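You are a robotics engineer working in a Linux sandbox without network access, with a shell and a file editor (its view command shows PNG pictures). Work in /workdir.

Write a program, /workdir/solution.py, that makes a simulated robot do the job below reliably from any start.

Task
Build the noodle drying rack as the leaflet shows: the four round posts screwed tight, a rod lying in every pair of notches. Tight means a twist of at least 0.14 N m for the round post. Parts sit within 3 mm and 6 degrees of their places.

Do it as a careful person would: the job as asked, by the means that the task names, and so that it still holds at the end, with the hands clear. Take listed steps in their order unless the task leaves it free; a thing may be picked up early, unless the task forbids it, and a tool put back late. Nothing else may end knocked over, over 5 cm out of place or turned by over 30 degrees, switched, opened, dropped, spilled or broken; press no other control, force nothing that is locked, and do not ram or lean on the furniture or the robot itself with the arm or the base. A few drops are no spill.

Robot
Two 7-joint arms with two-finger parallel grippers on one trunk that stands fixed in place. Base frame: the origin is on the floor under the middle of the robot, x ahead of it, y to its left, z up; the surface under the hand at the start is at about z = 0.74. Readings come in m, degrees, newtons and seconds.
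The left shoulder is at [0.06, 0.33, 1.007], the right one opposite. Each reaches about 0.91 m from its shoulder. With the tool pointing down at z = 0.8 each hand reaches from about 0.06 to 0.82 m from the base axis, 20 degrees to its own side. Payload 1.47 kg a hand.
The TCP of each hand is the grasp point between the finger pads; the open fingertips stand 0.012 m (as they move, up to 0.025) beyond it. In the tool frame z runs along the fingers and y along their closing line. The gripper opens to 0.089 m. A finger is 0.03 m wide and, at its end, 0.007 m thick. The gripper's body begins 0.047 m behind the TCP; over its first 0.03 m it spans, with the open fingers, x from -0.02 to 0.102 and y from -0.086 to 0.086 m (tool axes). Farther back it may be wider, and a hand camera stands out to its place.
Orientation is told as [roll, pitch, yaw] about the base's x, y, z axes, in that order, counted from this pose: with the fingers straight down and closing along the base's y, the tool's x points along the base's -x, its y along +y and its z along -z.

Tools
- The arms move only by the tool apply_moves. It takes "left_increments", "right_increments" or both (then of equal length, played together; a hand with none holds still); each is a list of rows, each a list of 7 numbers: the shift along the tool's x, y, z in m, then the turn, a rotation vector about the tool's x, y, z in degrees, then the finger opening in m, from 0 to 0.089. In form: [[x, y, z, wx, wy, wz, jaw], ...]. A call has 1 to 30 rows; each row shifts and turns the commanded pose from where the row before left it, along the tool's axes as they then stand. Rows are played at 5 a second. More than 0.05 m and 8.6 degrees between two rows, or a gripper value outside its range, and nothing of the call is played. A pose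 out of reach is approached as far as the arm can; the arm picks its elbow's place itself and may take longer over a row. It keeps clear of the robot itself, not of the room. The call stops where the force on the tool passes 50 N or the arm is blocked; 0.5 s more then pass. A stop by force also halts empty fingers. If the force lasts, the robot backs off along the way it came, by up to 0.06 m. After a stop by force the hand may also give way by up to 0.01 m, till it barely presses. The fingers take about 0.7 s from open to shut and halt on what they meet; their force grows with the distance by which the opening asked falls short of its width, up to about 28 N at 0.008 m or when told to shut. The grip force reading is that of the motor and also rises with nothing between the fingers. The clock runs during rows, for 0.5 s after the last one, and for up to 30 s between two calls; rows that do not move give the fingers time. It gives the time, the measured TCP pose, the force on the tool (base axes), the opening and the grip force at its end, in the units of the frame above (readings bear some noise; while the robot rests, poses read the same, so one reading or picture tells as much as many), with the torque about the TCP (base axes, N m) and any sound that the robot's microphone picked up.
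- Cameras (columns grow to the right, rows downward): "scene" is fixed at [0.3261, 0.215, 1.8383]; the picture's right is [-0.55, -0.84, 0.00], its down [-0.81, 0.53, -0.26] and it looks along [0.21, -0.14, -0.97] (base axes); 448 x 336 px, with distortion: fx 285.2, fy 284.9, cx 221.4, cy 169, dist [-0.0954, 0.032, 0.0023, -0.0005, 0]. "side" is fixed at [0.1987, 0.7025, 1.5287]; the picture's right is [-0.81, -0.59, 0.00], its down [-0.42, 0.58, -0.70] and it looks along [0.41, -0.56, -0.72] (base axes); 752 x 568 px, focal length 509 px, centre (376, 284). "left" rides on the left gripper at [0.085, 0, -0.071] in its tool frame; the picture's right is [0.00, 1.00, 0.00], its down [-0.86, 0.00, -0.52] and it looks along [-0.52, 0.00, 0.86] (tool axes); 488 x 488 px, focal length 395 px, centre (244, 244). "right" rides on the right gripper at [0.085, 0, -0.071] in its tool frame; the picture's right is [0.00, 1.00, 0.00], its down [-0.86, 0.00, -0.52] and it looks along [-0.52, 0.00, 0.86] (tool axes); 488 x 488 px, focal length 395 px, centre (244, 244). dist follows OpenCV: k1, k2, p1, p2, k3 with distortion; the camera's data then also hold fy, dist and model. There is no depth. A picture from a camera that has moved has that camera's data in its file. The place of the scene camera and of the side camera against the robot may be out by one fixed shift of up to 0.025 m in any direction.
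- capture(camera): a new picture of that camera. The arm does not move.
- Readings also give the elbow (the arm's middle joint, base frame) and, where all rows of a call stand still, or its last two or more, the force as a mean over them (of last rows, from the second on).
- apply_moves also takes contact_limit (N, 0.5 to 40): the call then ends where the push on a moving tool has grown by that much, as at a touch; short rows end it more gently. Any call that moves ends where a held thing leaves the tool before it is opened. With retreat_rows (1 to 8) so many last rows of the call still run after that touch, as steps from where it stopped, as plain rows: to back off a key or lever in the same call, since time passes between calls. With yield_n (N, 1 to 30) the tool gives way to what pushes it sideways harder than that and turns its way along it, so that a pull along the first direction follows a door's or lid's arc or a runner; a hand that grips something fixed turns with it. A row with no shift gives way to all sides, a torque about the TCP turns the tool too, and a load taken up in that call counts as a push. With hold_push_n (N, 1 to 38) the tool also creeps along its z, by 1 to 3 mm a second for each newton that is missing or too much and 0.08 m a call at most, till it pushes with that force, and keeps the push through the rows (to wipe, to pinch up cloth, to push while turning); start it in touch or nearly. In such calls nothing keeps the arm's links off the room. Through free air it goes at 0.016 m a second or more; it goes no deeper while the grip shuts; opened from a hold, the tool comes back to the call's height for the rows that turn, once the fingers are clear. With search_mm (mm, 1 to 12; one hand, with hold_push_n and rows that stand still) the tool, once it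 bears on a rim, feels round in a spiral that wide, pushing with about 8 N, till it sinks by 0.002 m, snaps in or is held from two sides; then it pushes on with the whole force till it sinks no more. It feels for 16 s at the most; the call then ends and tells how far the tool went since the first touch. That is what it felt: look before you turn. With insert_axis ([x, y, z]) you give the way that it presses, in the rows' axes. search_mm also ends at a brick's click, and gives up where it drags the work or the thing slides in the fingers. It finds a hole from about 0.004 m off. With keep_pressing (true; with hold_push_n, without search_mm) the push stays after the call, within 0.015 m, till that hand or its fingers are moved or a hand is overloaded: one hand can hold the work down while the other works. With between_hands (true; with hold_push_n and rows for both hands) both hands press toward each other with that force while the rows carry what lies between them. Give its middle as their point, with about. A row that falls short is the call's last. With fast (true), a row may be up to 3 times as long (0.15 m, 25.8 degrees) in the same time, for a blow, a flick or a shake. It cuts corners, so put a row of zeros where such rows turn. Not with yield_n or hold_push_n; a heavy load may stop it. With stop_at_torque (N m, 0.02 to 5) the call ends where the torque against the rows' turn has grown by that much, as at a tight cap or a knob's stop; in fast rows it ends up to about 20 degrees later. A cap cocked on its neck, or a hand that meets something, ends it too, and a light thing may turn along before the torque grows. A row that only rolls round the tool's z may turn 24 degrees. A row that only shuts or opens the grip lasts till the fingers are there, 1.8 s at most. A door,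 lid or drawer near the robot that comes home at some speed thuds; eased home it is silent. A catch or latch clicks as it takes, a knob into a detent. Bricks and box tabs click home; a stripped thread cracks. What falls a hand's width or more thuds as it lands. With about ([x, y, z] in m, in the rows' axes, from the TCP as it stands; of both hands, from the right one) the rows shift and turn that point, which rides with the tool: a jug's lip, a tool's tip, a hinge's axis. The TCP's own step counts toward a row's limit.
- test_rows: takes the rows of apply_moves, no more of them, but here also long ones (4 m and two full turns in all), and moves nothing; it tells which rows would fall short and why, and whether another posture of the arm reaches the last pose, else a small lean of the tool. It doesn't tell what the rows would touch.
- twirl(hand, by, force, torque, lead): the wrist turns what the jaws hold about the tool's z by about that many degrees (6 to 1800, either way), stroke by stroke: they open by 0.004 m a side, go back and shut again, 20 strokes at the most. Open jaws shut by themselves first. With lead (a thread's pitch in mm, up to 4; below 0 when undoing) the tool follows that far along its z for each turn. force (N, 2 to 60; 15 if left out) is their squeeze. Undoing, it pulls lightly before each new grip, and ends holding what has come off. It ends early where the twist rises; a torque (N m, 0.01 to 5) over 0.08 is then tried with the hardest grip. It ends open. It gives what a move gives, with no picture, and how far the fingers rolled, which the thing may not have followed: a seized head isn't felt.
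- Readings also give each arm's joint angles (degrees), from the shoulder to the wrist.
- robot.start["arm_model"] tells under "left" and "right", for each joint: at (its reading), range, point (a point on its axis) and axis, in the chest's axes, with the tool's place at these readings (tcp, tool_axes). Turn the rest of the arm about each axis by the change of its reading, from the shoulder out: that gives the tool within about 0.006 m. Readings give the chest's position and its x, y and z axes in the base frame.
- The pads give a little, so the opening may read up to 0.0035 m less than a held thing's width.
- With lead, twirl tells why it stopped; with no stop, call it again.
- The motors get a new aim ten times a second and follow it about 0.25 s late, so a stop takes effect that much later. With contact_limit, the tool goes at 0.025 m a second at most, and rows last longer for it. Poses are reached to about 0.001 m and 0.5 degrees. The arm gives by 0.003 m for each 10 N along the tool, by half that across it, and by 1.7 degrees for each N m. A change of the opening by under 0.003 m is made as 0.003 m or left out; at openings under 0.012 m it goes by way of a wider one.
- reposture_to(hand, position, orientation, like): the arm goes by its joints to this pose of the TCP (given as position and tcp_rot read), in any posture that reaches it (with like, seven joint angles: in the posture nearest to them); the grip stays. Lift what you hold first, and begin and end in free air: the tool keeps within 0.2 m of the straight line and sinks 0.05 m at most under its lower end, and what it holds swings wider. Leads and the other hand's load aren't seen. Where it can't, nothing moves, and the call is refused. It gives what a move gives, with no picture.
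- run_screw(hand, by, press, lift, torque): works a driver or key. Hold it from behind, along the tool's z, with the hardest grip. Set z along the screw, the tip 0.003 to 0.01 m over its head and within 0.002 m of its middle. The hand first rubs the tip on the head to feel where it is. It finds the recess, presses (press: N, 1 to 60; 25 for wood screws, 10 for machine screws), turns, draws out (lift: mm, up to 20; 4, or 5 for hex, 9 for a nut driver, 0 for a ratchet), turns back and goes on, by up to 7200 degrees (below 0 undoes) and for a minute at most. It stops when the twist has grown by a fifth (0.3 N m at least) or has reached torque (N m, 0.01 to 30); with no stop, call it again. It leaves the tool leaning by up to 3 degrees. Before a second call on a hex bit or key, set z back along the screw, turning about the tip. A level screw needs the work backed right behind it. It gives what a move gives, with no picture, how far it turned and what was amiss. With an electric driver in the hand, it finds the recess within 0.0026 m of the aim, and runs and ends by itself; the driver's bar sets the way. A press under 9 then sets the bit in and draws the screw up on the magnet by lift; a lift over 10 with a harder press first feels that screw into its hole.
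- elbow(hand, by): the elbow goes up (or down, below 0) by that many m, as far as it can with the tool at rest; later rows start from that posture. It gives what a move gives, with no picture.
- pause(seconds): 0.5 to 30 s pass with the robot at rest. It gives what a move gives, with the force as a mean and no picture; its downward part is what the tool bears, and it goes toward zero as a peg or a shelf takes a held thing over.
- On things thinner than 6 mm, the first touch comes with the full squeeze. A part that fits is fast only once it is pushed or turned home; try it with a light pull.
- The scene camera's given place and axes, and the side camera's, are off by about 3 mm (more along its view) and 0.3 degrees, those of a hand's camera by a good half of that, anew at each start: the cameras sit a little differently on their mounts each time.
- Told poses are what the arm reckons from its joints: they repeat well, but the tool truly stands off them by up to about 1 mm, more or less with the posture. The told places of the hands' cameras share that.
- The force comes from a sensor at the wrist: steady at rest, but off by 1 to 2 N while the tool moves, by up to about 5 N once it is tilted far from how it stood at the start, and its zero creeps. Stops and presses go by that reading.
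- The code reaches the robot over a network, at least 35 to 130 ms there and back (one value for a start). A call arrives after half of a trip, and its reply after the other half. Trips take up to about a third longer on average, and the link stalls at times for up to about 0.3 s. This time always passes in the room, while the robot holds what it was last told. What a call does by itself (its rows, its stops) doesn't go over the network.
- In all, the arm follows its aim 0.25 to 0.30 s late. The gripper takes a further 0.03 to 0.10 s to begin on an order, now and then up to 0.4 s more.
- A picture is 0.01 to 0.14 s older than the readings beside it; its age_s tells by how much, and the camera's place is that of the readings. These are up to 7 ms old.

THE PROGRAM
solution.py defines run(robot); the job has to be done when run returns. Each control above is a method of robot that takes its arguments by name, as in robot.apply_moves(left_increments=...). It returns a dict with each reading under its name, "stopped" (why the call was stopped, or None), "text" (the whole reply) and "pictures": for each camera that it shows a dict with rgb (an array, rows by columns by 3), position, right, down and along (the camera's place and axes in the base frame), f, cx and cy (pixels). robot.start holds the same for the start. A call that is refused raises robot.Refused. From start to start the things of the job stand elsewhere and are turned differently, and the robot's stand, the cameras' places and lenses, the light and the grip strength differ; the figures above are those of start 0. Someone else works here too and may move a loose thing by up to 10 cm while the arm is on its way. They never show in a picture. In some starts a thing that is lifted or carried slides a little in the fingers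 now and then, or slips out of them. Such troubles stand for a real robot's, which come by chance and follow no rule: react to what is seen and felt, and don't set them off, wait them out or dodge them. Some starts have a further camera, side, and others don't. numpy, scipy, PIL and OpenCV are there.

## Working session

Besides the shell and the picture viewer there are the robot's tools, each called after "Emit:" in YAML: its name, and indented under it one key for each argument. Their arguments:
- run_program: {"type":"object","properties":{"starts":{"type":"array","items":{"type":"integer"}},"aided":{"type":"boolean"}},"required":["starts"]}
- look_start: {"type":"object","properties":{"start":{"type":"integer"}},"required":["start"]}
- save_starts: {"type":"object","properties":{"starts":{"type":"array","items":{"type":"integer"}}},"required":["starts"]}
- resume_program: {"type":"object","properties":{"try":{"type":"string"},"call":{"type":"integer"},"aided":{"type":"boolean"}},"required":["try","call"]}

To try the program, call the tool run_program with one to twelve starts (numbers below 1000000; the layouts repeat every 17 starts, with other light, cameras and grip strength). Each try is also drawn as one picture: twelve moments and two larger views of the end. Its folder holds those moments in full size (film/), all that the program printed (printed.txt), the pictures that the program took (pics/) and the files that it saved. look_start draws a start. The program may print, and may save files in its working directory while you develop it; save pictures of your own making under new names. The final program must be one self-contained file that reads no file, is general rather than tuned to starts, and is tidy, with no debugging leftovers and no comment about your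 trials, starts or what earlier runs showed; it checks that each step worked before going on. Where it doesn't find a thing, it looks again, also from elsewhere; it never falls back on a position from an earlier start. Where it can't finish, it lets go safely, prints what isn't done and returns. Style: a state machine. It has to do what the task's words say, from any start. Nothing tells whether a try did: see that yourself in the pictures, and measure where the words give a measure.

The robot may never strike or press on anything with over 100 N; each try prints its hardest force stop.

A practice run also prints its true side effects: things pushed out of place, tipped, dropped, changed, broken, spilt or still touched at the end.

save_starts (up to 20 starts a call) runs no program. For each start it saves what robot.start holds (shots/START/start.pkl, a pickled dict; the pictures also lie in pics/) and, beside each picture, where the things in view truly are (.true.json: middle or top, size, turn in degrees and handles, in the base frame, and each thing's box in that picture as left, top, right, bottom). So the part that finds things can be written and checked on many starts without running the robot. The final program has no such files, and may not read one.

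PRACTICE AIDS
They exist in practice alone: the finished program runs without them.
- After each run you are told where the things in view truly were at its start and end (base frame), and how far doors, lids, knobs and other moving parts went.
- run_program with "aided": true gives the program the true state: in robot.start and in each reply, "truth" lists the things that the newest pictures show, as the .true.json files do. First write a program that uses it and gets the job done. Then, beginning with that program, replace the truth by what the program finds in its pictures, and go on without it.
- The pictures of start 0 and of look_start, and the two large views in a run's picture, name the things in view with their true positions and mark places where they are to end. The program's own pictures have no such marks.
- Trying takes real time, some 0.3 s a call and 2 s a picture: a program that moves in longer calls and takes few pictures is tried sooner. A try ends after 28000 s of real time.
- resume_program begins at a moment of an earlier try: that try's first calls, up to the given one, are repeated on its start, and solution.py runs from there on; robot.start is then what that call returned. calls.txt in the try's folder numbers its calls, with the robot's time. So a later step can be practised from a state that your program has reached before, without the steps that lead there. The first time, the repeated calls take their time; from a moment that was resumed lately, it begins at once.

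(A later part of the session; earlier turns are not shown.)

```bash
cd /workdir && sed -n '112,128p' src/c2_search.py; grep -n "\.colour\b\|\.light\b\|\.field\b" src/*.py | cut -c1-140; (for r in "026_start0 480" "026_start5 700"; do timeout 570 python3 dev/r2.py $r >/dev/null 2>&1 & done; wait); ls dev/ts_026*
```

```text
            if rest is STANDING[SQUARE_POST]:
                total = 0.35 * total + self.support(corners @ turn(Z, angle).T, itertools.repeat("upright"), height)
            total *= self.support(inside @ turn(Z, angle).T, itertools.repeat(FEATURES[1 + (shape is RAIL)]), height)
            best_heading[total > best] = angle
            best = np.maximum(best, total)
        peaks = np.argwhere((best == cv2.dilate(best, np.ones((9, 9)))) & (best > 0.08) & area)
        peaks = peaks[np.argsort(-best[tuple(peaks.T)])[:count]]
        return [Part(shape, pose([*self.grid[i, j], height], turn(Z, best_heading[i, j]) @ rest.rotation))
                for i, j in peaks]


def from_one_camera(part, views):
    """The views of the camera that sees more of the part; the two arms never quite agree."""
    groups = [[view for view in views if view.camera == camera] for camera in ("left", "right")]
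    return max(groups, key=lambda group: sum(view.covers(view.project(part.balls()[:, :3])).mean() for view in group))


src/c2_search.py:65:                yield view, cells, sampled(cv2.GaussianBlur(view.colour, (0, 0), 0.8), pixels), valid
src/c2_search.py:138:            right.extend(material(sampled(view.colour, view.project(points)[None])[0])[part.shape is RAIL])
src/c_vision.py:59:        self.colour = true_colour(picture["rgb"], balance)
src/c_vision.py:61:        self.light = cv2.GaussianBlur(self.colour.mean(2), (0, 0), 3) + 20
src/c_vision.py:62:        fine = cv2.GaussianBlur(cv2.resize(self.colour, None, fx=2, fy=2, interpolation=cv2.INTER_CUBIC), (0, 0), 1.3)
src/c_vision.py:64:        self.field = 4 * (edge_field(fine) + edge_field(warmth) * cv2.resize(2 * self.light, None, fx=2, fy=2)[..., None]
src/c_vision.py:71:        return np.all((pixels > border) & (pixels < np.array(self.light.shape[::-1]) - 1 - border), -1)
src/c_vision.py:82:        mask = np.zeros(self.light.shape, np.uint8)
src/c_vision.py:108:        field = sampled(self.field, 2 * (pixels[:, None] + offsets[:, None] * normals[:, None]) + 0.5)
src/c_vision.py:110:        return (field[..., 0] * (nx * nx - ny * ny) + field[..., 1] * 2 * nx * ny) / sampled(self.light, pixels[:, None]
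dev/ts_026_start0_219.pkl
dev/ts_026_start0_323.pkl
dev/ts_026_start0_433.pkl
dev/ts_026_start0_470.pkl
dev/ts_026_start0_51.pkl
dev/ts_026_start5_116.pkl
dev/ts_026_start5_49.pkl
dev/ts_026_start5_498.pkl
dev/ts_026_start5_665.pkl
```

```bash
cd /workdir; ls; wc -l src/*.py; cat build.sh; cat src/a_head.py src/b_parts.py
```

```text
__pycache__
build.sh
dev
final.py
mont.py
pics
runs
shots
solution.py
src
start0
summ.py
summ.txt
v
   108 src/a_head.py
   206 src/b_parts.py
   150 src/c2_search.py
   198 src/c_vision.py
   193 src/d_arm.py
   363 src/e_scene.py
   358 src/f_plan.py
   575 src/g_states.py
  2151 total
#!/bin/bash
cd /workdir
cat src/a_head.py src/b_parts.py src/c_vision.py src/c2_search.py src/d_arm.py src/e_scene.py src/f_plan.py src/g_states.py > final.py
if [ "$1" = final ]; then cp final.py solution.py; else cat final.py dev/hook.py "$@" > solution.py; fi
python3 -m py_compile solution.py && (python3 -m pyflakes final.py 2>/dev/null; wc -l final.py)
"""Builds the noodle drying rack with two arms and their hand cameras.

The job is a state machine (see Builder).  Parts are found and measured by fitting
edge models to the pictures; each one is picked, carried, set in place by feel and
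then checked by eye.  Lengths are in metres, angles in degrees, poses are 4 x 4 matrices.
"""
import contextlib
import enum
import functools
import itertools
from collections import namedtuple

import cv2
import numpy as np
from scipy.spatial.transform import Rotation


# ---------------------------------------------------------------- geometry

X, Y, Z = np.eye(3)
FINGERS_DOWN = np.diag([-1.0, 1.0, -1.0])


def turn(axis, degrees=1.0):
    """Rotation matrix about `axis`, by its length times `degrees`."""
    return cv2.Rodrigues(np.radians(np.asarray(axis, float) * degrees))[0]


def pose(position=(0, 0, 0), rotation=None):
    result = np.eye(4)
    result[:3, 3] = position
    if rotation is not None:
        result[:3, :3] = rotation
    return result


def inverse(a):
    return pose(-a[:3, :3].T @ a[:3, 3], a[:3, :3].T)


def shifted(a, by):
    result = a.copy()
    result[..., :3, 3] += by
    return result


def turned(a, centre, axis, degrees):
    """Pose `a` turned about a line through `centre`."""
    return pose(centre, turn(axis, degrees)) @ shifted(a, -np.asarray(centre))


def carried(a, points):
    """Points given in frame `a`, expressed in that frame's parent."""
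    return np.asarray(points, float) @ a[:3, :3].T + a[:3, 3]


def rotation_vector(rotation):
    return Rotation.from_matrix(rotation).as_rotvec(degrees=True)


def length(v):
    return np.linalg.norm(v, axis=-1)


def unit(v):
    return v / np.maximum(length(v), 1e-12)[..., None]


def wrapped(angle, period=360.0):
    return (angle + period / 2) % period - period / 2


def heading(v):
    return np.degrees(np.arctan2(v[..., 1], v[..., 0]))


def toward(angle):
    return np.array([np.cos(np.radians(angle)), np.sin(np.radians(angle)), 0.0])


def angle_between(a, b):
    return np.degrees(np.arccos(np.clip(unit(a) @ unit(b), -1.0, 1.0)))


def likeness(poses, to):
    """How much the axes of the poses are like those of `to`: 3 where they are the same."""
    return np.sum(np.asarray(poses)[..., :3, :3] * to[:3, :3], (-2, -1))


def nearest(poses, to):
    return np.argmax(likeness(poses, to))


def hand_rotation(yaw, lean=(0.0, 0.0)):
    """Tool axes for fingers turned by `yaw` and leaning by the horizontal vector `lean`."""
    return turn([lean[1], -lean[0], 0.0]) @ turn(Z, yaw) @ FINGERS_DOWN


def yaw_of(tool):
    """The yaw that `hand_rotation` takes, for one tool pose or a stack of them."""
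    across, fingers = tool[..., :3, 0], tool[..., :3, 2]
    return heading(-across - (fingers - Z) * across[..., 2:] / (1.0001 - fingers[..., 2:]))


def lean_of(tool):
    """The lean that `hand_rotation` takes, for one tool pose or a stack of them."""
    return unit(tool[..., :2, 2]) * angle_between(tool[..., :3, 2], -Z)[..., None]


# ---------------------------------------------------------------- the parts

TABLE, TRAY, BASE_TOP = 0.740, 0.748, 0.766
BASE_HALF = np.array([0.150, 0.110])
HOLES = [(x, y) for x in (-0.125, 0.125) for y in (-0.085, 0.085)]
NOTCHES = (-0.051, -0.017, 0.017, 0.051)
POST, RAIL_BODY, ROD_RADIUS = 0.095, 0.016, 0.006
TENON, STUD, PIN = 0.014, 0.028, 0.024
POST_HALF = 0.01087     # as a post with its eased edges shows in a picture


class Shape:
    """A body made of convex solids, with points along its edges and a chain of balls for clearance."""

    def __init__(self, name):
        self.name = name
        self.solids, self.flanks = [], []
        self.edges, self.balls = np.zeros((0, 4, 3)), np.zeros((0, 4))

    def edge(self, a, b, face, other_face, spacing=0.004):
        count = max(1, round(length(b - a) / spacing))
        samples = [[a + (b - a) * (k + 0.5) / count, unit(b - a), face, other_face] for k in range(count)]
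        self.edges = np.concatenate([self.edges, samples])

    def prism(self, profile, half_width, middle=0.0, glued=False):
        """A convex (x, z) polygon drawn out along y; if glued, its first side lies on another solid."""
        corners = np.array([[x, middle, z] for x, z in profile])
        normals = unit(np.cross(np.roll(corners, -1, 0) - corners, Y))
        normals *= np.sign(np.sum(normals * (corners - corners.mean(0)), 1))[:, None]
        for k, (a, b) in enumerate(zip(corners, np.roll(corners, -1, 0))):
            self.edge(a - half_width * Y, a + half_width * Y, normals[k], normals[k - 1])
            for side in (-1, 1) if k or not glued else ():
                self.edge(a + side * half_width * Y, b + side * half_width * Y, normals[k], side * Y)
        offsets = np.append(np.sum(normals * corners, 1), [half_width + middle, half_width - middle])
        self.solids.append((np.vstack([normals, Y, -Y]), offsets))
        return self

    def box(self, x, y, z):
        profile = [(x[0], z[0]), (x[1], z[0]), (x[1], z[1]), (x[0], z[1])]
        return self.prism(profile, abs(y[1] - y[0]) / 2, (y[0] + y[1]) / 2)

    def ring(self, centre, axis, radius, sides, slopes=(90.0, 90.0)):
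        """A round edge between two faces whose normals rise toward `axis` by these angles."""
        across = turn(axis, 180.0 / sides) @ np.roll(axis, 1)
        for k in range(sides):
            out = turn(axis, 360.0 * (k + 0.5) / sides) @ across
            along = np.cross(axis, out) * radius * np.tan(np.pi / sides)
            middle = np.asarray(centre) + radius * out
            faces = [toward(slope)[0] * out + toward(slope)[1] * axis for slope in slopes]
            self.edge(middle - along, middle + along, *faces, spacing=0.003)
        return self

    def lathe(self, *profile):
        """A convex solid turned about z, from (radius, height) points in rising order."""
        profile = np.array(profile)
        slopes = [-90.0, *(heading(np.diff(profile, axis=0)) - 90.0), 90.0]
        normals, offsets = [-Z, Z], [-profile[0, 1], profile[-1, 1]]
        for (radius, height), below, above in zip(profile, slopes, slopes[1:]):
            self.ring(height * Z, Z, radius, 16 if radius > 0.005 else 6, (below, above))
        for low, high, slope in zip(profile, profile[1:], slopes[1:]):
            out, up, _ = toward(slope)
            normals += [out * toward(angle) + up * Z for angle in range(0, 360, 30)]
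            offsets += [0.965 * low[0] * out + low[1] * up] * 12
            count = max(1, round(length(high - low) / 0.004))
            self.flanks += [(*(low + (high - low) * (k + 0.5) / count), out, up) for k in range(count)]
        self.solids.append((np.array(normals), np.array(offsets)))
        return self

    def chain(self, radius, low, high, x=0.0, y=0.0):
        heights = np.linspace(low, high, 1 + int(np.ceil((high - low) / 0.008)))
        self.balls = np.vstack([self.balls, [[x, y, z, radius] for z in heights]])
        return self

    def outline(self, eye):
        """Points and directions of the edges that face an eye at `eye`."""
        sight = unit(eye - self.edges[:, 0])
        facing = np.einsum("nk,nfk->nf", sight, self.edges[:, 2:]).max(1) > 0.03
        points, directions = [self.edges[facing, 0]], [self.edges[facing, 1]]
        radius, height, out, up = np.reshape(self.flanks, (-1, 4, 1)).transpose(1, 0, 2)
        cosine = (radius * out + (height - eye[2]) * up) / (out * length(eye[:2]) + 1e-9)
        grazed = np.abs(cosine[:, 0]) < 1.0
        for side in (-1, 1):
            ahead = toward(heading(eye))
            rim = cosine * ahead + side * np.sqrt(np.maximum(1 - cosine ** 2, 0.0)) * np.cross(Z, ahead)
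            points.append((radius * rim + height * Z)[grazed])
            directions.append((out * Z - up * rim)[grazed])
        return np.concatenate(points), np.concatenate(directions)

    def hides(self, eye, points, margin):
        """Which points lie behind the body, grown by `margin`, as seen from `eye`."""
        hidden = np.zeros(len(points), bool)
        for normals, offsets in self.solids:
            rate = (points - eye) @ normals.T
            crossing = (offsets + margin - normals @ eye) / np.where(rate == 0, 1e-12, rate)
            enters = np.where(rate < 0, crossing, 0.0).max(1)
            leaves = np.where(rate >= 0, crossing, 1.0).min(1)
            hidden |= enters < np.minimum(leaves, 1.0)
        return hidden


def base_shape():
    """Origin in the middle of the top face, x along the long side."""
    shape = Shape("base").box((-BASE_HALF[0], BASE_HALF[0]), (-BASE_HALF[1], BASE_HALF[1]), (TABLE - BASE_TOP, 0.0))
    for x, y in HOLES:
        shape.ring((x, y, 0.0), Z, 0.00735, 4)
    for x, y in itertools.product((-0.1, 0.0, 0.1), (-0.06, 0.0, 0.06)):
        shape.chain(0.013, -0.013, -0.013, x, y)
    return shape


def square_post_shape():
    """Origin in the middle of the shoulder, z toward the stud."""
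    shape = Shape("square post").box((-POST_HALF, POST_HALF), (-POST_HALF, POST_HALF), (0.0, POST))
    shape.box((-0.007, 0.007), (-0.007, 0.007), (-TENON, 0.0)).lathe((0.003, POST), (0.003, POST + STUD - 0.001))
    return shape.chain(0.007, -0.007, 0.0).chain(0.012, 0.011, POST - 0.011).chain(0.003, POST, POST + STUD - 0.003)


def round_post_shape():
    """Origin in the middle of the threaded end, z toward the pin."""
    shape = Shape("round post").lathe((POST_HALF, 0.001), (POST_HALF, POST - 0.001))
    shape.lathe((0.003, POST), (0.003, POST + PIN - 0.001))
    return shape.chain(0.011, 0.010, POST - 0.010).chain(0.003, POST, POST + PIN - 0.003)


def rail_shape():
    """Origin in the middle of the underside, x toward the teeth, z along the rail."""
    shape = Shape("rail").box((0.0, RAIL_BODY), (-0.011, 0.011), (-0.102, 0.102))
    tooth = [(0.016, 0.007), (0.016, 0.012), (0.025, 0.012), (0.025, 0.009), (0.023, 0.007)]
    for notch, side in itertools.product(NOTCHES, (-1, 1)):
        shape.prism([(x, notch + side * z) for x, z in tooth], 0.011, glued=True)
    for z in (-0.085, 0.085):
        shape.ring((RAIL_BODY, 0, z), X, 0.0041, 10).ring((0, 0, z), -X, 0.0041, 10)
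    for y in (-0.003, 0.003):
        shape.chain(0.008, -0.094, 0.094, 0.008, y).chain(0.008, -0.056, 0.056, 0.017, y)
    return shape


def rod_shape():
    """Origin in the middle, z along the rod."""
    head = [(ROD_RADIUS, 0.1418), (0.0085, 0.144), (0.0085, 0.1515), (0.005, 0.155)]
    shape = Shape("rod").lathe((ROD_RADIUS, -0.1418), (ROD_RADIUS, 0.1418)).chain(ROD_RADIUS, -0.140, 0.140)
    shape.lathe(*head).lathe(*[(radius, -height) for radius, height in reversed(head)])
    return shape.chain(0.0085, -0.148, -0.148).chain(0.0085, 0.148, 0.148)


BASE, SQUARE_POST, ROUND_POST, RAIL, ROD = (
    base_shape(), square_post_shape(), round_post_shape(), rail_shape(), rod_shape())


class Part:
    """A thing of some shape and where it is believed to be."""

    def __init__(self, shape, where):
        self.shape, self.pose = shape, where

    @property
    def middle(self):
        return carried(self.pose, self.shape.balls[:, :3].mean(0))

    def balls(self):
        return np.column_stack([carried(self.pose, self.shape.balls[:, :3]), self.shape.balls[:, 3]])


def finger_tip(opening):
    """How far the fingertips stand beyond the tool point."""
    return np.interp(opening, (0.03, 0.05, 0.07, 0.089), (0.025, 0.023, 0.019, 0.012))


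@functools.lru_cache(maxsize=64)
def hand_boxes(opening):
    """The hand as boxes (x, y and z ranges) in the tool frame: fingers first, then links, palm, camera, wrist."""
    inner, tip = opening / 2, finger_tip(opening)
    knuckle = np.interp(opening, (0.0, 0.089), (0.054, 0.086))
    finger = [((-0.015, 0.015), (inner, inner + 0.007), (tip - 0.010, tip)),
              ((-0.015, 0.015), (inner, inner + 0.012), (tip - 0.040, tip - 0.010)),
              ((-0.015, 0.015), (inner + 0.002, inner + 0.020), (-0.047, tip - 0.040)),
              ((-0.010, 0.010), (inner + 0.012, (inner + 0.020 + knuckle) / 2), (-0.060, tip - 0.050)),
              ((-0.008, 0.008), (inner + 0.012, knuckle), (-0.080, tip - 0.060))]
    boxes = [(x, sorted(side * np.array(y)), z) for x, y, z in finger for side in (-1, 1)]
    return np.array(boxes + [((-0.028, 0.028), (-0.053, 0.053), (-0.080, -0.046)),
                             ((-0.056, 0.040), (-0.053, 0.053), (-0.180, -0.077)),
                             ((0.040, 0.104), (-0.018, 0.018), (-0.120, -0.056)),
                             ((-0.065, 0.065), (-0.065, 0.065), (-0.300, -0.180))])


@functools.lru_cache(maxsize=64)
def hand_corners(opening):
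    return np.array([corner for box in hand_boxes(opening) for corner in itertools.product(*box)])


def hand_gap(boxes, tool, balls):
    """The smallest gap between some of the hand's boxes and any of the balls."""
    balls = balls[length(balls[:, :3] - carried(tool, (0, 0, -0.1))) < 0.25]
    local = carried(inverse(tool), balls[:, :3])[:, None]
    gaps = length(np.maximum(np.maximum(boxes[..., 0] - local, local - boxes[..., 1]), 0.0)) - balls[:, 3:]
    return gaps.min(initial=1.0)


def fingers(tool, opening):
    """The fingers as a part, for what they hide from the camera."""
    shape = Shape("fingers")
    for box in hand_boxes(opening)[:10]:
        shape.solids.append((np.vstack([np.eye(3), -np.eye(3)]), np.concatenate([box[:, 1], -box[:, 0]])))
    return Part(shape, tool)
```

```bash
cd /workdir; cat src/c_vision.py
```

```text
# ---------------------------------------------------------------- measuring in pictures

FAINT_EDGE = 0.03       # change of brightness per pixel, as a share of the brightness
GLARE = 245
TABLE_TONE = np.array([1.255, 1.0, 0.715])
Fit = namedtuple("Fit", "motion score seen mount")


def edge_field(image):
    """Colour gradients as a doubled-angle vector field, so that an edge's sign does not matter."""
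    gx, gy = (np.atleast_3d(cv2.Sobel(image, cv2.CV_32F, *order, scale=0.125)) for order in ((1, 0), (0, 1)))
    return np.dstack([(gx * gx - gy * gy).mean(2), (2 * gx * gy).mean(2)])


def material(colour):
    """Which colours are those of plain wood, and which those of the red-brown rails."""
    red, green, blue = np.moveaxis(colour + 1.0, -1, 0)
    warmth, redness = (red - blue) / (red + blue), (red - green) / (red + green)
    warm = (warmth > 0.12) & (redness > 0.24 * warmth)
    return warm & (redness <= 0.56 * warmth), warm & (redness > 0.56 * warmth)


def white_balance(pictures):
    """Gains that give the table top, the commonest warm colour, its usual tone."""
    colours = np.concatenate([picture["rgb"][:280:4, ::4].reshape(-1, 3) for picture in pictures]) + 1.0
    colours = colours[colours.max(1) < GLARE]
    ratios = colours / colours[:, 1:2]
    warmth = ratios[:, 0] / ratios[:, 2]
    return TABLE_TONE / np.median(ratios[warmth > np.median(warmth) * 0.9], 0)


def true_colour(rgb, balance):
    """The balanced picture; where its red has burnt out, that is restored as for wood."""
    colour = (rgb * balance).astype(np.float32)
    red, green, blue = np.moveaxis(colour, -1, 0)
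    as_wood = green * np.minimum((green / (blue + 1.0)) ** 0.55, 1.3)
    colour[..., 0] = np.where(rgb[..., 0] > GLARE, np.maximum(red, as_wood), red)
    return colour


def saturated(squared_contrast, faint=FAINT_EDGE):
    squared_contrast = np.maximum(squared_contrast, 0.0)
    return squared_contrast / (squared_contrast + faint ** 2)


def sampled(image, pixels):
    pixels = pixels.astype(np.float32)
    return cv2.remap(image, pixels[..., 0], pixels[..., 1], cv2.INTER_LINEAR, borderMode=cv2.BORDER_REPLICATE)


class View:
    """A hand camera's picture, with its place and with what the hand itself hides."""

    def __init__(self, picture, in_hand, camera, mount, balance):
        axes = np.column_stack([picture["right"], picture["down"], picture["along"]])
        self.pose = pose(picture["position"], Rotation.from_matrix(axes).as_matrix()) @ mount
        self.focal, self.centre = picture["f"], np.array([picture["cx"], picture["cy"]]) - 0.5
        self.colour = true_colour(picture["rgb"], balance)
        self.in_hand, self.camera = in_hand, camera
        self.light = cv2.GaussianBlur(self.colour.mean(2), (0, 0), 3) + 20
        fine = cv2.GaussianBlur(cv2.resize(self.colour, None, fx=2, fy=2, interpolation=cv2.INTER_CUBIC), (0, 0), 1.3)
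        warmth = (fine[..., 0] - fine[..., 2]) / (fine[..., 0] + fine[..., 2] + 40)     # wood may be as bright as a tray
        self.field = 4 * (edge_field(fine) + edge_field(warmth) * cv2.resize(2 * self.light, None, fx=2, fy=2)[..., None] ** 2)

    def project(self, points):
        local = carried(inverse(self.pose), points)
        return self.centre + self.focal * local[..., :2] / np.maximum(local[..., 2:], 1e-3)

    def covers(self, pixels, border=4):
        return np.all((pixels > border) & (pixels < np.array(self.light.shape[::-1]) - 1 - border), -1)

    def unhidden(self, points, parts, margin):
        free = np.ones(len(points), bool)
        for part in parts:
            frame = inverse(part.pose)
            free[free] = ~part.shape.hides(carried(frame, self.pose[:3, 3]), carried(frame, points[free]), margin)
        return free

    def silhouette(self, parts):
        """A mask of the pixels that show `parts`, with their rims."""
        mask = np.zeros(self.light.shape, np.uint8)
        for part in parts:
            balls = part.balls()
            depths = carried(inverse(self.pose), balls[:, :3])[:, 2]
            for pixel, radius, depth in zip(self.project(balls[:, :3]), balls[:, 3], depths):
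                if depth > 0.05:
                    cv2.circle(mask, np.rint(pixel).astype(int).tolist(), int(self.focal * (radius + 0.002) / depth + 1.5), 1, -1)
        return mask

    def outline(self, parts, others):
        """Visible edge points of `parts` in the room, and the edges' normals in the picture."""
        points, directions = [], []
        for part in parts:
            local, along = part.shape.outline(carried(inverse(part.pose), self.pose[:3, 3]))
            points.append(carried(part.pose, local))
            directions.append(along @ part.pose[:3, :3].T)
        points, directions = np.concatenate(points), np.concatenate(directions)
        run = self.project(points + 1e-3 * directions) - self.project(points)
        keep = self.covers(self.project(points)) & (length(run) > 0.15)
        keep[keep] = self.unhidden(points[keep], parts, -0.0003)
        keep[keep] = self.unhidden(points[keep], self.in_hand, 0.002)
        keep[keep] = self.unhidden(points[keep], others, 0.0002)
        return points[keep], unit(run[keep]) @ np.array([[0.0, 1.0], [-1.0, 0.0]])

    def contrast(self, pixels, normals, offsets):
        """Squared contrast of edges along `normals`, at `offsets` pixels from `pixels`."""
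        field = sampled(self.field, 2 * (pixels[:, None] + offsets[:, None] * normals[:, None]) + 0.5)
        nx, ny = normals.T[..., None]
        return (field[..., 0] * (nx * nx - ny * ny) + field[..., 1] * 2 * nx * ny) / sampled(self.light, pixels[:, None]) ** 2


def small_motion(values, frame):
    """A shift (m) and a turn (degrees) along the axes of `frame` and about its origin."""
    axes, origin = frame[:3, :3], frame[:3, 3]
    spin = turn(axes @ values[3:6])
    return pose(origin - spin @ origin + axes @ values[:3], spin)


def edge_peaks(contrast, offsets):
    """Strength and exact offset of the local maxima along each row of `contrast`."""
    level = np.sqrt(np.maximum(contrast, 0.0))
    before, after = np.roll(level, 1, 1), np.roll(level, -1, 1)
    is_peak = (level > before) & (level >= after)
    is_peak[:, [0, -1]] = False
    shift = 0.5 * (after - before) / np.maximum(2 * level - before - after, 1e-9)
    return saturated(contrast) * is_peak, offsets + np.clip(shift, -0.5, 0.5) * (offsets[1] - offsets[0])


def best_guess(strength, offsets, slopes):
    """Of many trial motions, in units of the spread, the one that lays the outline on most edges."""
    random = np.random.default_rng(0)
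    best = np.zeros(slopes.shape[1])
    rows = np.arange(len(slopes))[::1 + len(slopes) // 300]
    for scale, blur in ((1.0, 1.6), (0.35, 1.0)):
        width = blur / (offsets[1] - offsets[0])
        reach = np.arange(-int(3 * width), int(3 * width) + 1)
        near = np.max([np.roll(strength[rows], k, 1) * np.exp(-0.5 * (k / width) ** 2) for k in reach], 0)
        trials = best + scale * np.vstack([0 * best, random.normal(size=(3000, len(best)))])
        columns = np.rint((trials @ slopes[rows].T - offsets[0]) / (offsets[1] - offsets[0])).astype(int)
        merit = near[np.arange(len(rows)), np.clip(columns, 0, len(offsets) - 1)].mean(1)
        best = trials[np.argmax(merit - 0.004 * np.sum(trials ** 2, 1))]
    return best


def fit(parts, views, others, frame, spread, within=np.inf, mount_spread=None):
    """The rigid motion of `parts` that best lays their outlines on the edges in `views`.

    `spread` gives the expected shifts and turns along the axes of `frame`; only edges `within` that distance
    of its origin count.  With `mount_spread` the camera's place on the hand is fitted as well.
    """
    spread = np.concatenate([spread, np.zeros(6) if mount_spread is None else mount_spread])
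    free = np.flatnonzero(spread)
    state = np.zeros(len(free))

    def motions(values):
        full = np.zeros(12)
        full[free] = values * spread[free]
        return small_motion(full[:6], frame), small_motion(full[6:], np.eye(4))

    def pixels_at(values, view, points):
        motion, mount = motions(values)
        return view.project(carried(view.pose @ inverse(view.pose @ mount) @ motion, points))

    score, seen = 0.0, 0
    for searching in (True, False, False):
        motion = motions(state)[0]
        moved = [Part(part.shape, motion @ part.pose) for part in parts]
        samples = []
        for view in views:
            points, normals = view.outline(moved, others)
            points = carried(inverse(motion), points)
            close = length(points - frame[:3, 3]) < within
            if close.sum() >= 8:
                points, normals = points[close], normals[close]
                pixels = pixels_at(state, view, points)
                slopes = [np.sum((pixels_at(state + 0.01 * step, view, points) - pixels) * normals, 1) / 0.01
                          for step in np.eye(len(free))]
                samples.append((view, pixels, normals, np.column_stack(slopes)))
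        if not samples:
            return Fit(np.eye(4), 0.0, 0, np.eye(4))
        slopes = np.concatenate([sample[3] for sample in samples])
        span = np.clip(np.ceil(2.5 * length(slopes).max()), 6, 60) if searching else 6
        offsets = np.arange(-span, span + 0.1, 0.5)
        strength, place = edge_peaks(np.concatenate([view.contrast(pixels, normals, offsets)
                                                     for view, pixels, normals, _ in samples]), offsets)
        change = best_guess(strength, offsets, slopes) if searching else np.zeros(len(free))
        rows = np.arange(len(slopes))
        for tolerance in (2.0, 1.5, 1.2, 1.0, 0.8, 0.8):
            support = strength * np.exp(-0.5 * ((place - (slopes @ change)[:, None]) / tolerance) ** 2)
            choice = support.argmax(1)
            weight = support[rows, choice]
            weighted = slopes.T * weight / 1.5 ** 2
            change = np.linalg.solve(weighted @ slopes + np.eye(len(free)), weighted @ place[rows, choice] - state)
        state, score, seen = state + change, weight.mean(), len(rows)
    motion, mount = motions(state)
    return Fit(motion, score, seen, mount)
```

```bash
cd /workdir; cat src/c2_search.py
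```

```text
# ---------------------------------------------------------------- searching the table

CELL = 0.002
FEATURES = ("upright", "wood", "red wood")
LYING = np.array([[0.0, 0.0, 1.0], [0.0, -1.0, 0.0], [1.0, 0.0, 0.0]])     # z along the table, x up

# How a part can rest: its axes, the height of its origin over what carries it, and the headings to try.
Rest = namedtuple("Rest", "rotation height headings")
STANDING = {SQUARE_POST: Rest(np.eye(3), TENON, range(0, 90, 10)), ROUND_POST: Rest(np.eye(3), 0.0, [0])}
RESTS = {BASE: [Rest(np.eye(3), BASE_TOP - TABLE, np.arange(0, 180, 1.5))],
         SQUARE_POST: [STANDING[SQUARE_POST], Rest(LYING, 0.011, range(0, 360, 4))],
         ROUND_POST: [STANDING[ROUND_POST], Rest(LYING, 0.011, range(0, 360, 4))],
         RAIL: [Rest(LYING, 0.0, range(0, 180, 3)), Rest(LYING @ turn(Z, 90), 0.011, range(0, 360, 3)),
                Rest(LYING @ turn(Z, 180), 0.025, range(0, 180, 3))],
         ROD: [Rest(LYING, 0.012, np.arange(0, 180, 1.5))]}


def leaning_rests(shape):
    """The ways in which a part can lie with one end propped up on something."""
    span = np.ptp(shape.balls[:, 2])
    lifts = np.arange(0.018, (0.8 if shape is ROD else 0.6) * span, 0.018)
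    for rest, lift in itertools.product(RESTS[shape], [*lifts, *-lifts] if shape in STANDING else lifts):
        if rest is not STANDING.get(shape):
            rotation = turn(Y, np.degrees(np.arcsin(lift / span))) @ rest.rotation
            yield Rest(rotation, -np.min(shape.edges[:, 0] @ rotation[2]), np.arange(0, 360, rest.headings[1]))


def spread_out(items, count):
    return items[np.linspace(0, len(items) - 1, count).astype(int)]


def mean_at(maps, offsets):
    """For every cell, the mean of the maps' values at their offsets from that cell."""
    total = np.zeros_like(maps[0])
    rows, columns = total.shape
    for values, (i, j) in zip(maps, np.rint(offsets[:, :2] / CELL).astype(int)):
        source = values[max(i, 0):rows + min(i, 0), max(j, 0):columns + min(j, 0)]
        total[max(-i, 0):rows - max(i, 0), max(-j, 0):columns - max(j, 0)] += source
    return total / len(maps)


class Survey:
    """Several views laid onto level planes, to look for resting parts where none of the `known` ones is."""

    grid = np.dstack(np.meshgrid(np.arange(0.24, 0.96, CELL), np.arange(-0.76, 0.76, CELL), indexing="ij"))

    def __init__(self, views, known=()):
        self.views = views
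        self.unexplained = [1 - view.silhouette(known) for view in views]
        self.levels, self.maps = {}, {}

    def layers(self, height):
        """For each view: the cells it spans, its colours there and where they count."""
        points = np.dstack([self.grid, np.full(self.grid.shape[:2], height)])
        for view, unexplained in zip(self.views, self.unexplained):
            coarse = points[::4, ::4]
            valid = view.covers(view.project(coarse), 6)
            valid[valid] = view.unhidden(coarse[valid], view.in_hand, 0.003)
            if valid.sum() > 20:
                cells = tuple(slice(4 * index.min(), 4 * index.max() + 1) for index in np.nonzero(valid))
                pixels = view.project(points[cells])
                valid = np.kron(valid, np.ones((4, 4), np.uint8))[cells]
                valid = cv2.erode(valid, np.ones((3, 3))) * view.covers(pixels) * sampled(unexplained, pixels)
                yield view, cells, sampled(cv2.GaussianBlur(view.colour, (0, 0), 0.8), pixels), valid

    def colours(self, height):
        total, count = np.zeros((*self.grid.shape[:2], 3)), np.zeros(self.grid.shape[:2])
        for _, cells, colour, valid in self.layers(height):
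            total[cells] += colour * valid[..., None]
            count[cells] += valid
        return total / np.maximum(count, 1)[..., None]

    def evidence(self, level, kind):
        """How well the views agree at a height (cm) on one of the FEATURES or on a level edge's heading."""
        if level not in self.levels:
            total, count = np.zeros((*self.grid.shape[:2], 5), np.float32), np.zeros(self.grid.shape[:2], np.float32)
            for view, cells, colour, valid in self.layers(level / 100):
                field = edge_field(colour) / (cv2.GaussianBlur(colour.mean(2), (0, 0), 2)[..., None] + 20) ** 2
                field = unit(field) * saturated(length(field), 1.5 * FAINT_EDGE)[..., None]
                away = 2 * np.radians(heading(self.grid[cells] - view.pose[:2, 3]))
                upright = field[..., 0] * np.cos(away) - field[..., 1] * np.sin(away)
                total[cells] += np.dstack([upright, *material(colour), field]) * valid[..., None]
                count[cells] += valid
            self.levels[level] = total / (count[..., None] + 0.3)
        if (level, kind) not in self.maps:
            weights = np.eye(5)[FEATURES.index(kind)] if kind in FEATURES else np.array([0, 0, 0, *toward(-2 * kind)[:2]])
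            agreement = np.maximum(self.levels[level] @ weights.astype(np.float32), 0.0)
            self.maps[level, kind] = cv2.GaussianBlur(agreement, (0, 0), 0.7)
        return self.maps[level, kind]

    def support(self, points, kinds, height):
        """For a part's origin over every cell, the mean evidence at its `points`."""
        maps = [self.evidence(round(100 * (height + point[2])), kind) for point, kind in zip(points, kinds)]
        return mean_at(maps, points)

    def candidates(self, shape, rest, floor, count, area=True):
        """The likeliest poses of `shape` resting in this way on something at height `floor`, in the cells of `area`."""
        above = rest.rotation.T @ (3.0 * Z + 0.001 * X)
        points, directions = shape.outline(above)
        keep = ~shape.hides(above, points, -0.0003) & (np.abs(directions @ rest.rotation[2]) < 0.8)
        points, directions = points[keep] @ rest.rotation.T, directions[keep] @ rest.rotation.T
        groups = [np.flatnonzero((np.abs(directions[:, 0]) > 0.7) == lengthwise) for lengthwise in (True, False)]
        chosen = np.concatenate([spread_out(group, size) for group, size in zip(groups, (40, 24))])
        corners = np.array(list(itertools.product((-0.011, 0.011), (-0.011, 0.011), np.arange(0.01, POST, 0.02))))
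        inside = spread_out(shape.balls[shape.balls[:, 3] > 0.005, :3], 9) @ rest.rotation.T
        height = floor + rest.height
        best, best_heading = np.zeros((2, *self.grid.shape[:2]), np.float32)
        for angle in rest.headings:
            headings = 15 * (np.rint((heading(directions[chosen]) + angle) / 15).astype(int) % 12)
            total = self.support(points[chosen] @ turn(Z, angle).T, headings, height)
            if rest is STANDING[SQUARE_POST]:
                total = 0.35 * total + self.support(corners @ turn(Z, angle).T, itertools.repeat("upright"), height)
            total *= self.support(inside @ turn(Z, angle).T, itertools.repeat(FEATURES[1 + (shape is RAIL)]), height)
            best_heading[total > best] = angle
            best = np.maximum(best, total)
        peaks = np.argwhere((best == cv2.dilate(best, np.ones((9, 9)))) & (best > 0.08) & area)
        peaks = peaks[np.argsort(-best[tuple(peaks.T)])[:count]]
        return [Part(shape, pose([*self.grid[i, j], height], turn(Z, best_heading[i, j]) @ rest.rotation))
                for i, j in peaks]


def from_one_camera(part, views):
    """The views of the camera that sees more of the part; the two arms never quite agree."""
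    groups = [[view for view in views if view.camera == camera] for camera in ("left", "right")]
    return max(groups, key=lambda group: sum(view.covers(view.project(part.balls()[:, :3])).mean() for view in group))


def has_its_colour(part, score, views, others):
    """Whether the part's place shows the part's colour; the better its outline matched, the less of that is asked."""
    right = []
    for view in views:
        balls = part.balls()[part.shape.balls[:, 3] > 0.005]
        points = balls[:, :3] + balls[:, 3:] * unit(view.pose[:3, 3] - balls[:, :3])
        points = points[view.covers(view.project(points))]
        points = points[view.unhidden(points, view.in_hand + others, 0.002)]
        if len(points):
            right.extend(material(sampled(view.colour, view.project(points)[None])[0])[part.shape is RAIL])
    return np.mean(right or [0]) > np.interp(score, (0.5, 0.65, 0.8), (0.6, 0.25, -0.05))


def lowest(part):
    return np.min(part.balls() @ (0, 0, 1, -1))


def overlap(a, b):
    """How deep two parts reach into each other (below zero: the gap between them)."""
    first, second = a.balls(), b.balls()
    return (first[:, 3:] + second[:, 3] - length(first[:, None, :3] - second[:, :3])).max()
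```

```bash
cd /workdir; cat src/d_arm.py
```

```text
# ---------------------------------------------------------------- the arms

SHOULDERS = {"left": np.array([0.06, 0.33, 1.007]), "right": np.array([0.06, -0.33, 1.007])}
CAMERA = np.array([0.085, 0.0, -0.071])
JAW_OPEN = 0.089
MAX_ROWS = 30
TOUCH = 4.0             # newtons
MAX_STRETCH = 0.638
MAX_WRIST_TURN = 125.0
WRIST, FOREARM_RADIUS = 0.247, 0.08        # the wrist lies this far behind the tool point


class Halted(Exception):
    """A move that should have gone through free air did not get there."""


class OutOfReach(Halted):
    """The arm's joints did not let it get there."""


class Arm:
    """One arm with its camera: moves along straight lines and keeps its latest readings."""

    def __init__(self, robot, name):
        self.robot, self.name = robot, name
        self.reading = robot.start
        self.jaw = min(self.read("width"), JAW_OPEN)
        self.side = 1 if name == "left" else -1
        self.shoulder = SHOULDERS[name]
        self.mount, self.balance = np.eye(4), np.ones(3)
        self.load = None        # the part in the fingers, with its pose in the tool frame
        self.aim = self.pose    # the commanded pose, from which the rows count

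    def read(self, key):
        return self.reading[f"{self.name}_{key}"]

    @property
    def pose(self):
        attitude = Rotation.from_euler("xyz", self.read("tcp_rot"), degrees=True).as_matrix()
        return pose(self.read("position"), attitude @ FINGERS_DOWN)

    def twist(self, centre):
        """The torque on the tool about the vertical through `centre`, as the sensor reads it."""
        return self.read("ft_torque")[2] + np.cross(self.pose[:3, 3] - centre, self.read("ft_force"))[2]

    def bearing(self, point):
        return heading(np.asarray(point) - self.shoulder)

    @staticmethod
    def wrist(tool):
        return tool[..., :3, 3] - WRIST * tool[..., :3, 2]

    def stretch(self, tool):
        """Distance from the shoulder to the wrist's joint when the tool stands at `tool`."""
        reach = self.wrist(tool) - self.shoulder
        ahead = np.sum(reach * tool[..., :3, 2], -1)
        return np.hypot(ahead, length(reach - ahead[..., None] * tool[..., :3, 2]) - 0.076)

    def wrist_turn(self, tool):
        """Roughly how far the last joint is from the middle of its range."""
        return wrapped(yaw_of(tool) - self.bearing(self.wrist(tool)) - 180.0)

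    def forearm_gap(self, tool, balls):
        """The smallest gap between the forearm, with the elbow on the low side, and any of the balls."""
        wrist = self.wrist(tool)
        back = self.shoulder + 0.6 * (MAX_STRETCH - self.stretch(tool)) * Z - wrist
        share = np.clip((balls[:, :3] - wrist) @ back / (back @ back), 0.0, 1.0)
        return np.min(length(wrist + share[:, None] * back - balls[:, :3]) - balls[:, 3], initial=1.0) - FOREARM_RADIUS

    def relaxed_joints(self):
        """Roughly the joint angles that give the present pose with the elbow straight up."""
        joints = np.array(self.read("joint angles"))
        joints[::2] = self.side * np.array([-self.bearing(self.wrist(self.pose)), 0.0, 0.0, self.wrist_turn(self.pose)])
        return joints

    @property
    def winding(self):
        """How far the shoulder's joints have drifted from the relaxed posture."""
        return np.abs(self.relaxed_joints() - self.read("joint angles"))[:3].max()

    def unwind(self):
        with contextlib.suppress(self.robot.Refused):
            self.reading = self.robot.reposture_to(hand=self.name, position=self.read("position"),
                                                   orientation=self.read("tcp_rot"), like=self.relaxed_joints().tolist())
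            self.aim = self.pose

    def effort(self, tool):
        """How awkward a tool pose is; infinite where the arm cannot take it."""
        stretch, wrist, lean = self.stretch(tool), np.abs(self.wrist_turn(tool)), length(lean_of(tool))
        cost = (np.maximum(stretch - 0.59, 0.0) / 0.03) ** 2 + (wrist / 90.0) ** 2 + (lean / 22.0) ** 2 + lean / 40.0
        return np.where((stretch < MAX_STRETCH) & (wrist < MAX_WRIST_TURN) & (lean < 62.0), cost, np.inf)

    def within_reach(self, tool):
        """The pose, drawn toward the shoulder as far as it takes to reach it."""
        for _ in range(60):
            if self.stretch(tool) < MAX_STRETCH:
                break
            tool = shifted(tool, -0.004 * toward(self.bearing(tool[:3, 3])))
        return tool

    def overhead(self, camera):
        """The tool pose that puts the camera at this point, looking nearly straight down."""
        outward = self.bearing(camera) / 2
        rotation = hand_rotation(180.0 + outward, 28.0 * toward(outward))
        return self.within_reach(pose(camera - rotation @ CAMERA, rotation))

    def path(self, goals, step, sweep):
        """Poses from here through `goals`; the hand turns the way its last joint allows."""
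        poses, start = [], self.aim
        wound = self.side * self.read("joint angles")[6]
        wound += wrapped(self.wrist_turn(start) - wound)
        for goal in goals:
            yaw, lean, shift = yaw_of(start), lean_of(start), goal[:3, 3] - start[:3, 3]
            spin, swing = wrapped(yaw_of(goal) - yaw), lean_of(goal) - lean
            if abs(spin) > 10.0 or length(shift) > 0.1:
                spin += 360.0 * round((self.wrist_turn(goal) - wound - spin) / 360.0)
            count = int(np.ceil(max(length(shift) / step, (abs(spin) + length(swing)) / sweep, 1.0)))
            poses += [pose(start[:3, 3] + share * shift, hand_rotation(yaw + share * spin, lean + share * swing))
                      for share in np.arange(1, count + 1) / count]
            start, wound = goal, wound + spin + wrapped(self.wrist_turn(goal) - wound - spin)
        return poses

    def rows(self, poses):
        """Increments through `poses`, rounded as the robot rounds them, and the pose that they lead to."""
        rows, aim = [], self.aim
        for goal in poses:
            change = inverse(aim) @ goal
            shift, spin = np.round(change[:3, 3], 4), np.round(rotation_vector(change[:3, :3]), 1)
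            rows.append([*shift.tolist(), *spin.tolist(), round(float(self.jaw), 4)])
            aim = aim @ pose(shift, turn(spin))
        return rows, aim

    def can_follow(self, goals):
        rows, _ = self.rows(self.path(goals, 0.5, 60.0))
        reply = self.robot.test_rows(**{f"{self.name}_increments": rows[:MAX_ROWS]})
        return f"{self.name} hand would fall short" not in reply

    def play(self, poses, **options):
        """Goes through `poses`, a row each; returns why it was stopped, or None."""
        for batch in np.array_split(poses, int(np.ceil(len(poses) / MAX_ROWS))):
            rows, aim = self.rows(batch)
            self.reading = self.robot.apply_moves(**{f"{self.name}_increments": rows}, **options)
            error = inverse(aim) @ self.pose
            on_course = length(error[:3, 3]) < 0.003
            cut_short = self.reading["stopped"] or f"{self.name} hand out of reach" in self.reading["text"]
            if cut_short or "hold_push_n" in options or not (on_course or options):
                trust = 1.0
            else:       # the readings scatter about the commanded pose, so they only slowly correct it
                trust = on_course * min(0.25 + 2.0 * length((aim - self.aim)[:3, 3]), 0.8)
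            self.aim = aim @ pose(trust * error[:3, 3], turn(rotation_vector(error[:3, :3]), trust))
            if self.reading["stopped"]:
                return self.reading["stopped"]
            if cut_short and (self.distance_to(poses[-1]) > 0.004 or length(rotation_vector(error[:3, :3])) > 3.0):
                raise OutOfReach("the arm fell short")
        return None

    def distance_to(self, tool):
        return length((tool - self.pose)[:3, 3])

    def follow(self, poses):
        """Goes through `poses` in free air."""
        stopped = self.play(poses)
        if not stopped and 0.004 < self.distance_to(poses[-1]) < 0.03:
            stopped = self.play(self.path(poses[-1:], 0.015, 5.0))
        if stopped or self.distance_to(poses[-1]) > 0.008:
            raise Halted(stopped or "the arm lags behind")

    def move(self, *goals, step=0.02):
        self.follow(self.path(goals, step, 7.5))

    def rise(self, by):
        with contextlib.suppress(OutOfReach):
            self.follow([self.within_reach(tool) for tool in self.path([shifted(self.aim, by * Z)], 0.012, 7.5)])

    def feel_through(self, *goals, force=TOUCH, step=0.004):
        """Goes slowly through `goals` or up to the first touch; tells whether it was stopped."""
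        return bool(self.play(self.path(goals, step, 2.0), contact_limit=force))

    def set_jaw(self, opening):
        self.jaw = opening
        self.play([self.aim])

    def snapshot(self):
        """A picture, and the things at the hand that stand in its way."""
        in_hand = [fingers(self.pose, self.read("width"))]
        if self.load:
            in_hand.append(Part(self.load.shape, self.pose @ self.load.pose))
        return self.robot.capture(camera=self.name)["pictures"][self.name], in_hand

    def view(self, snapshot=None):
        return View(*(snapshot or self.snapshot()), self.name, self.mount, self.balance)
```

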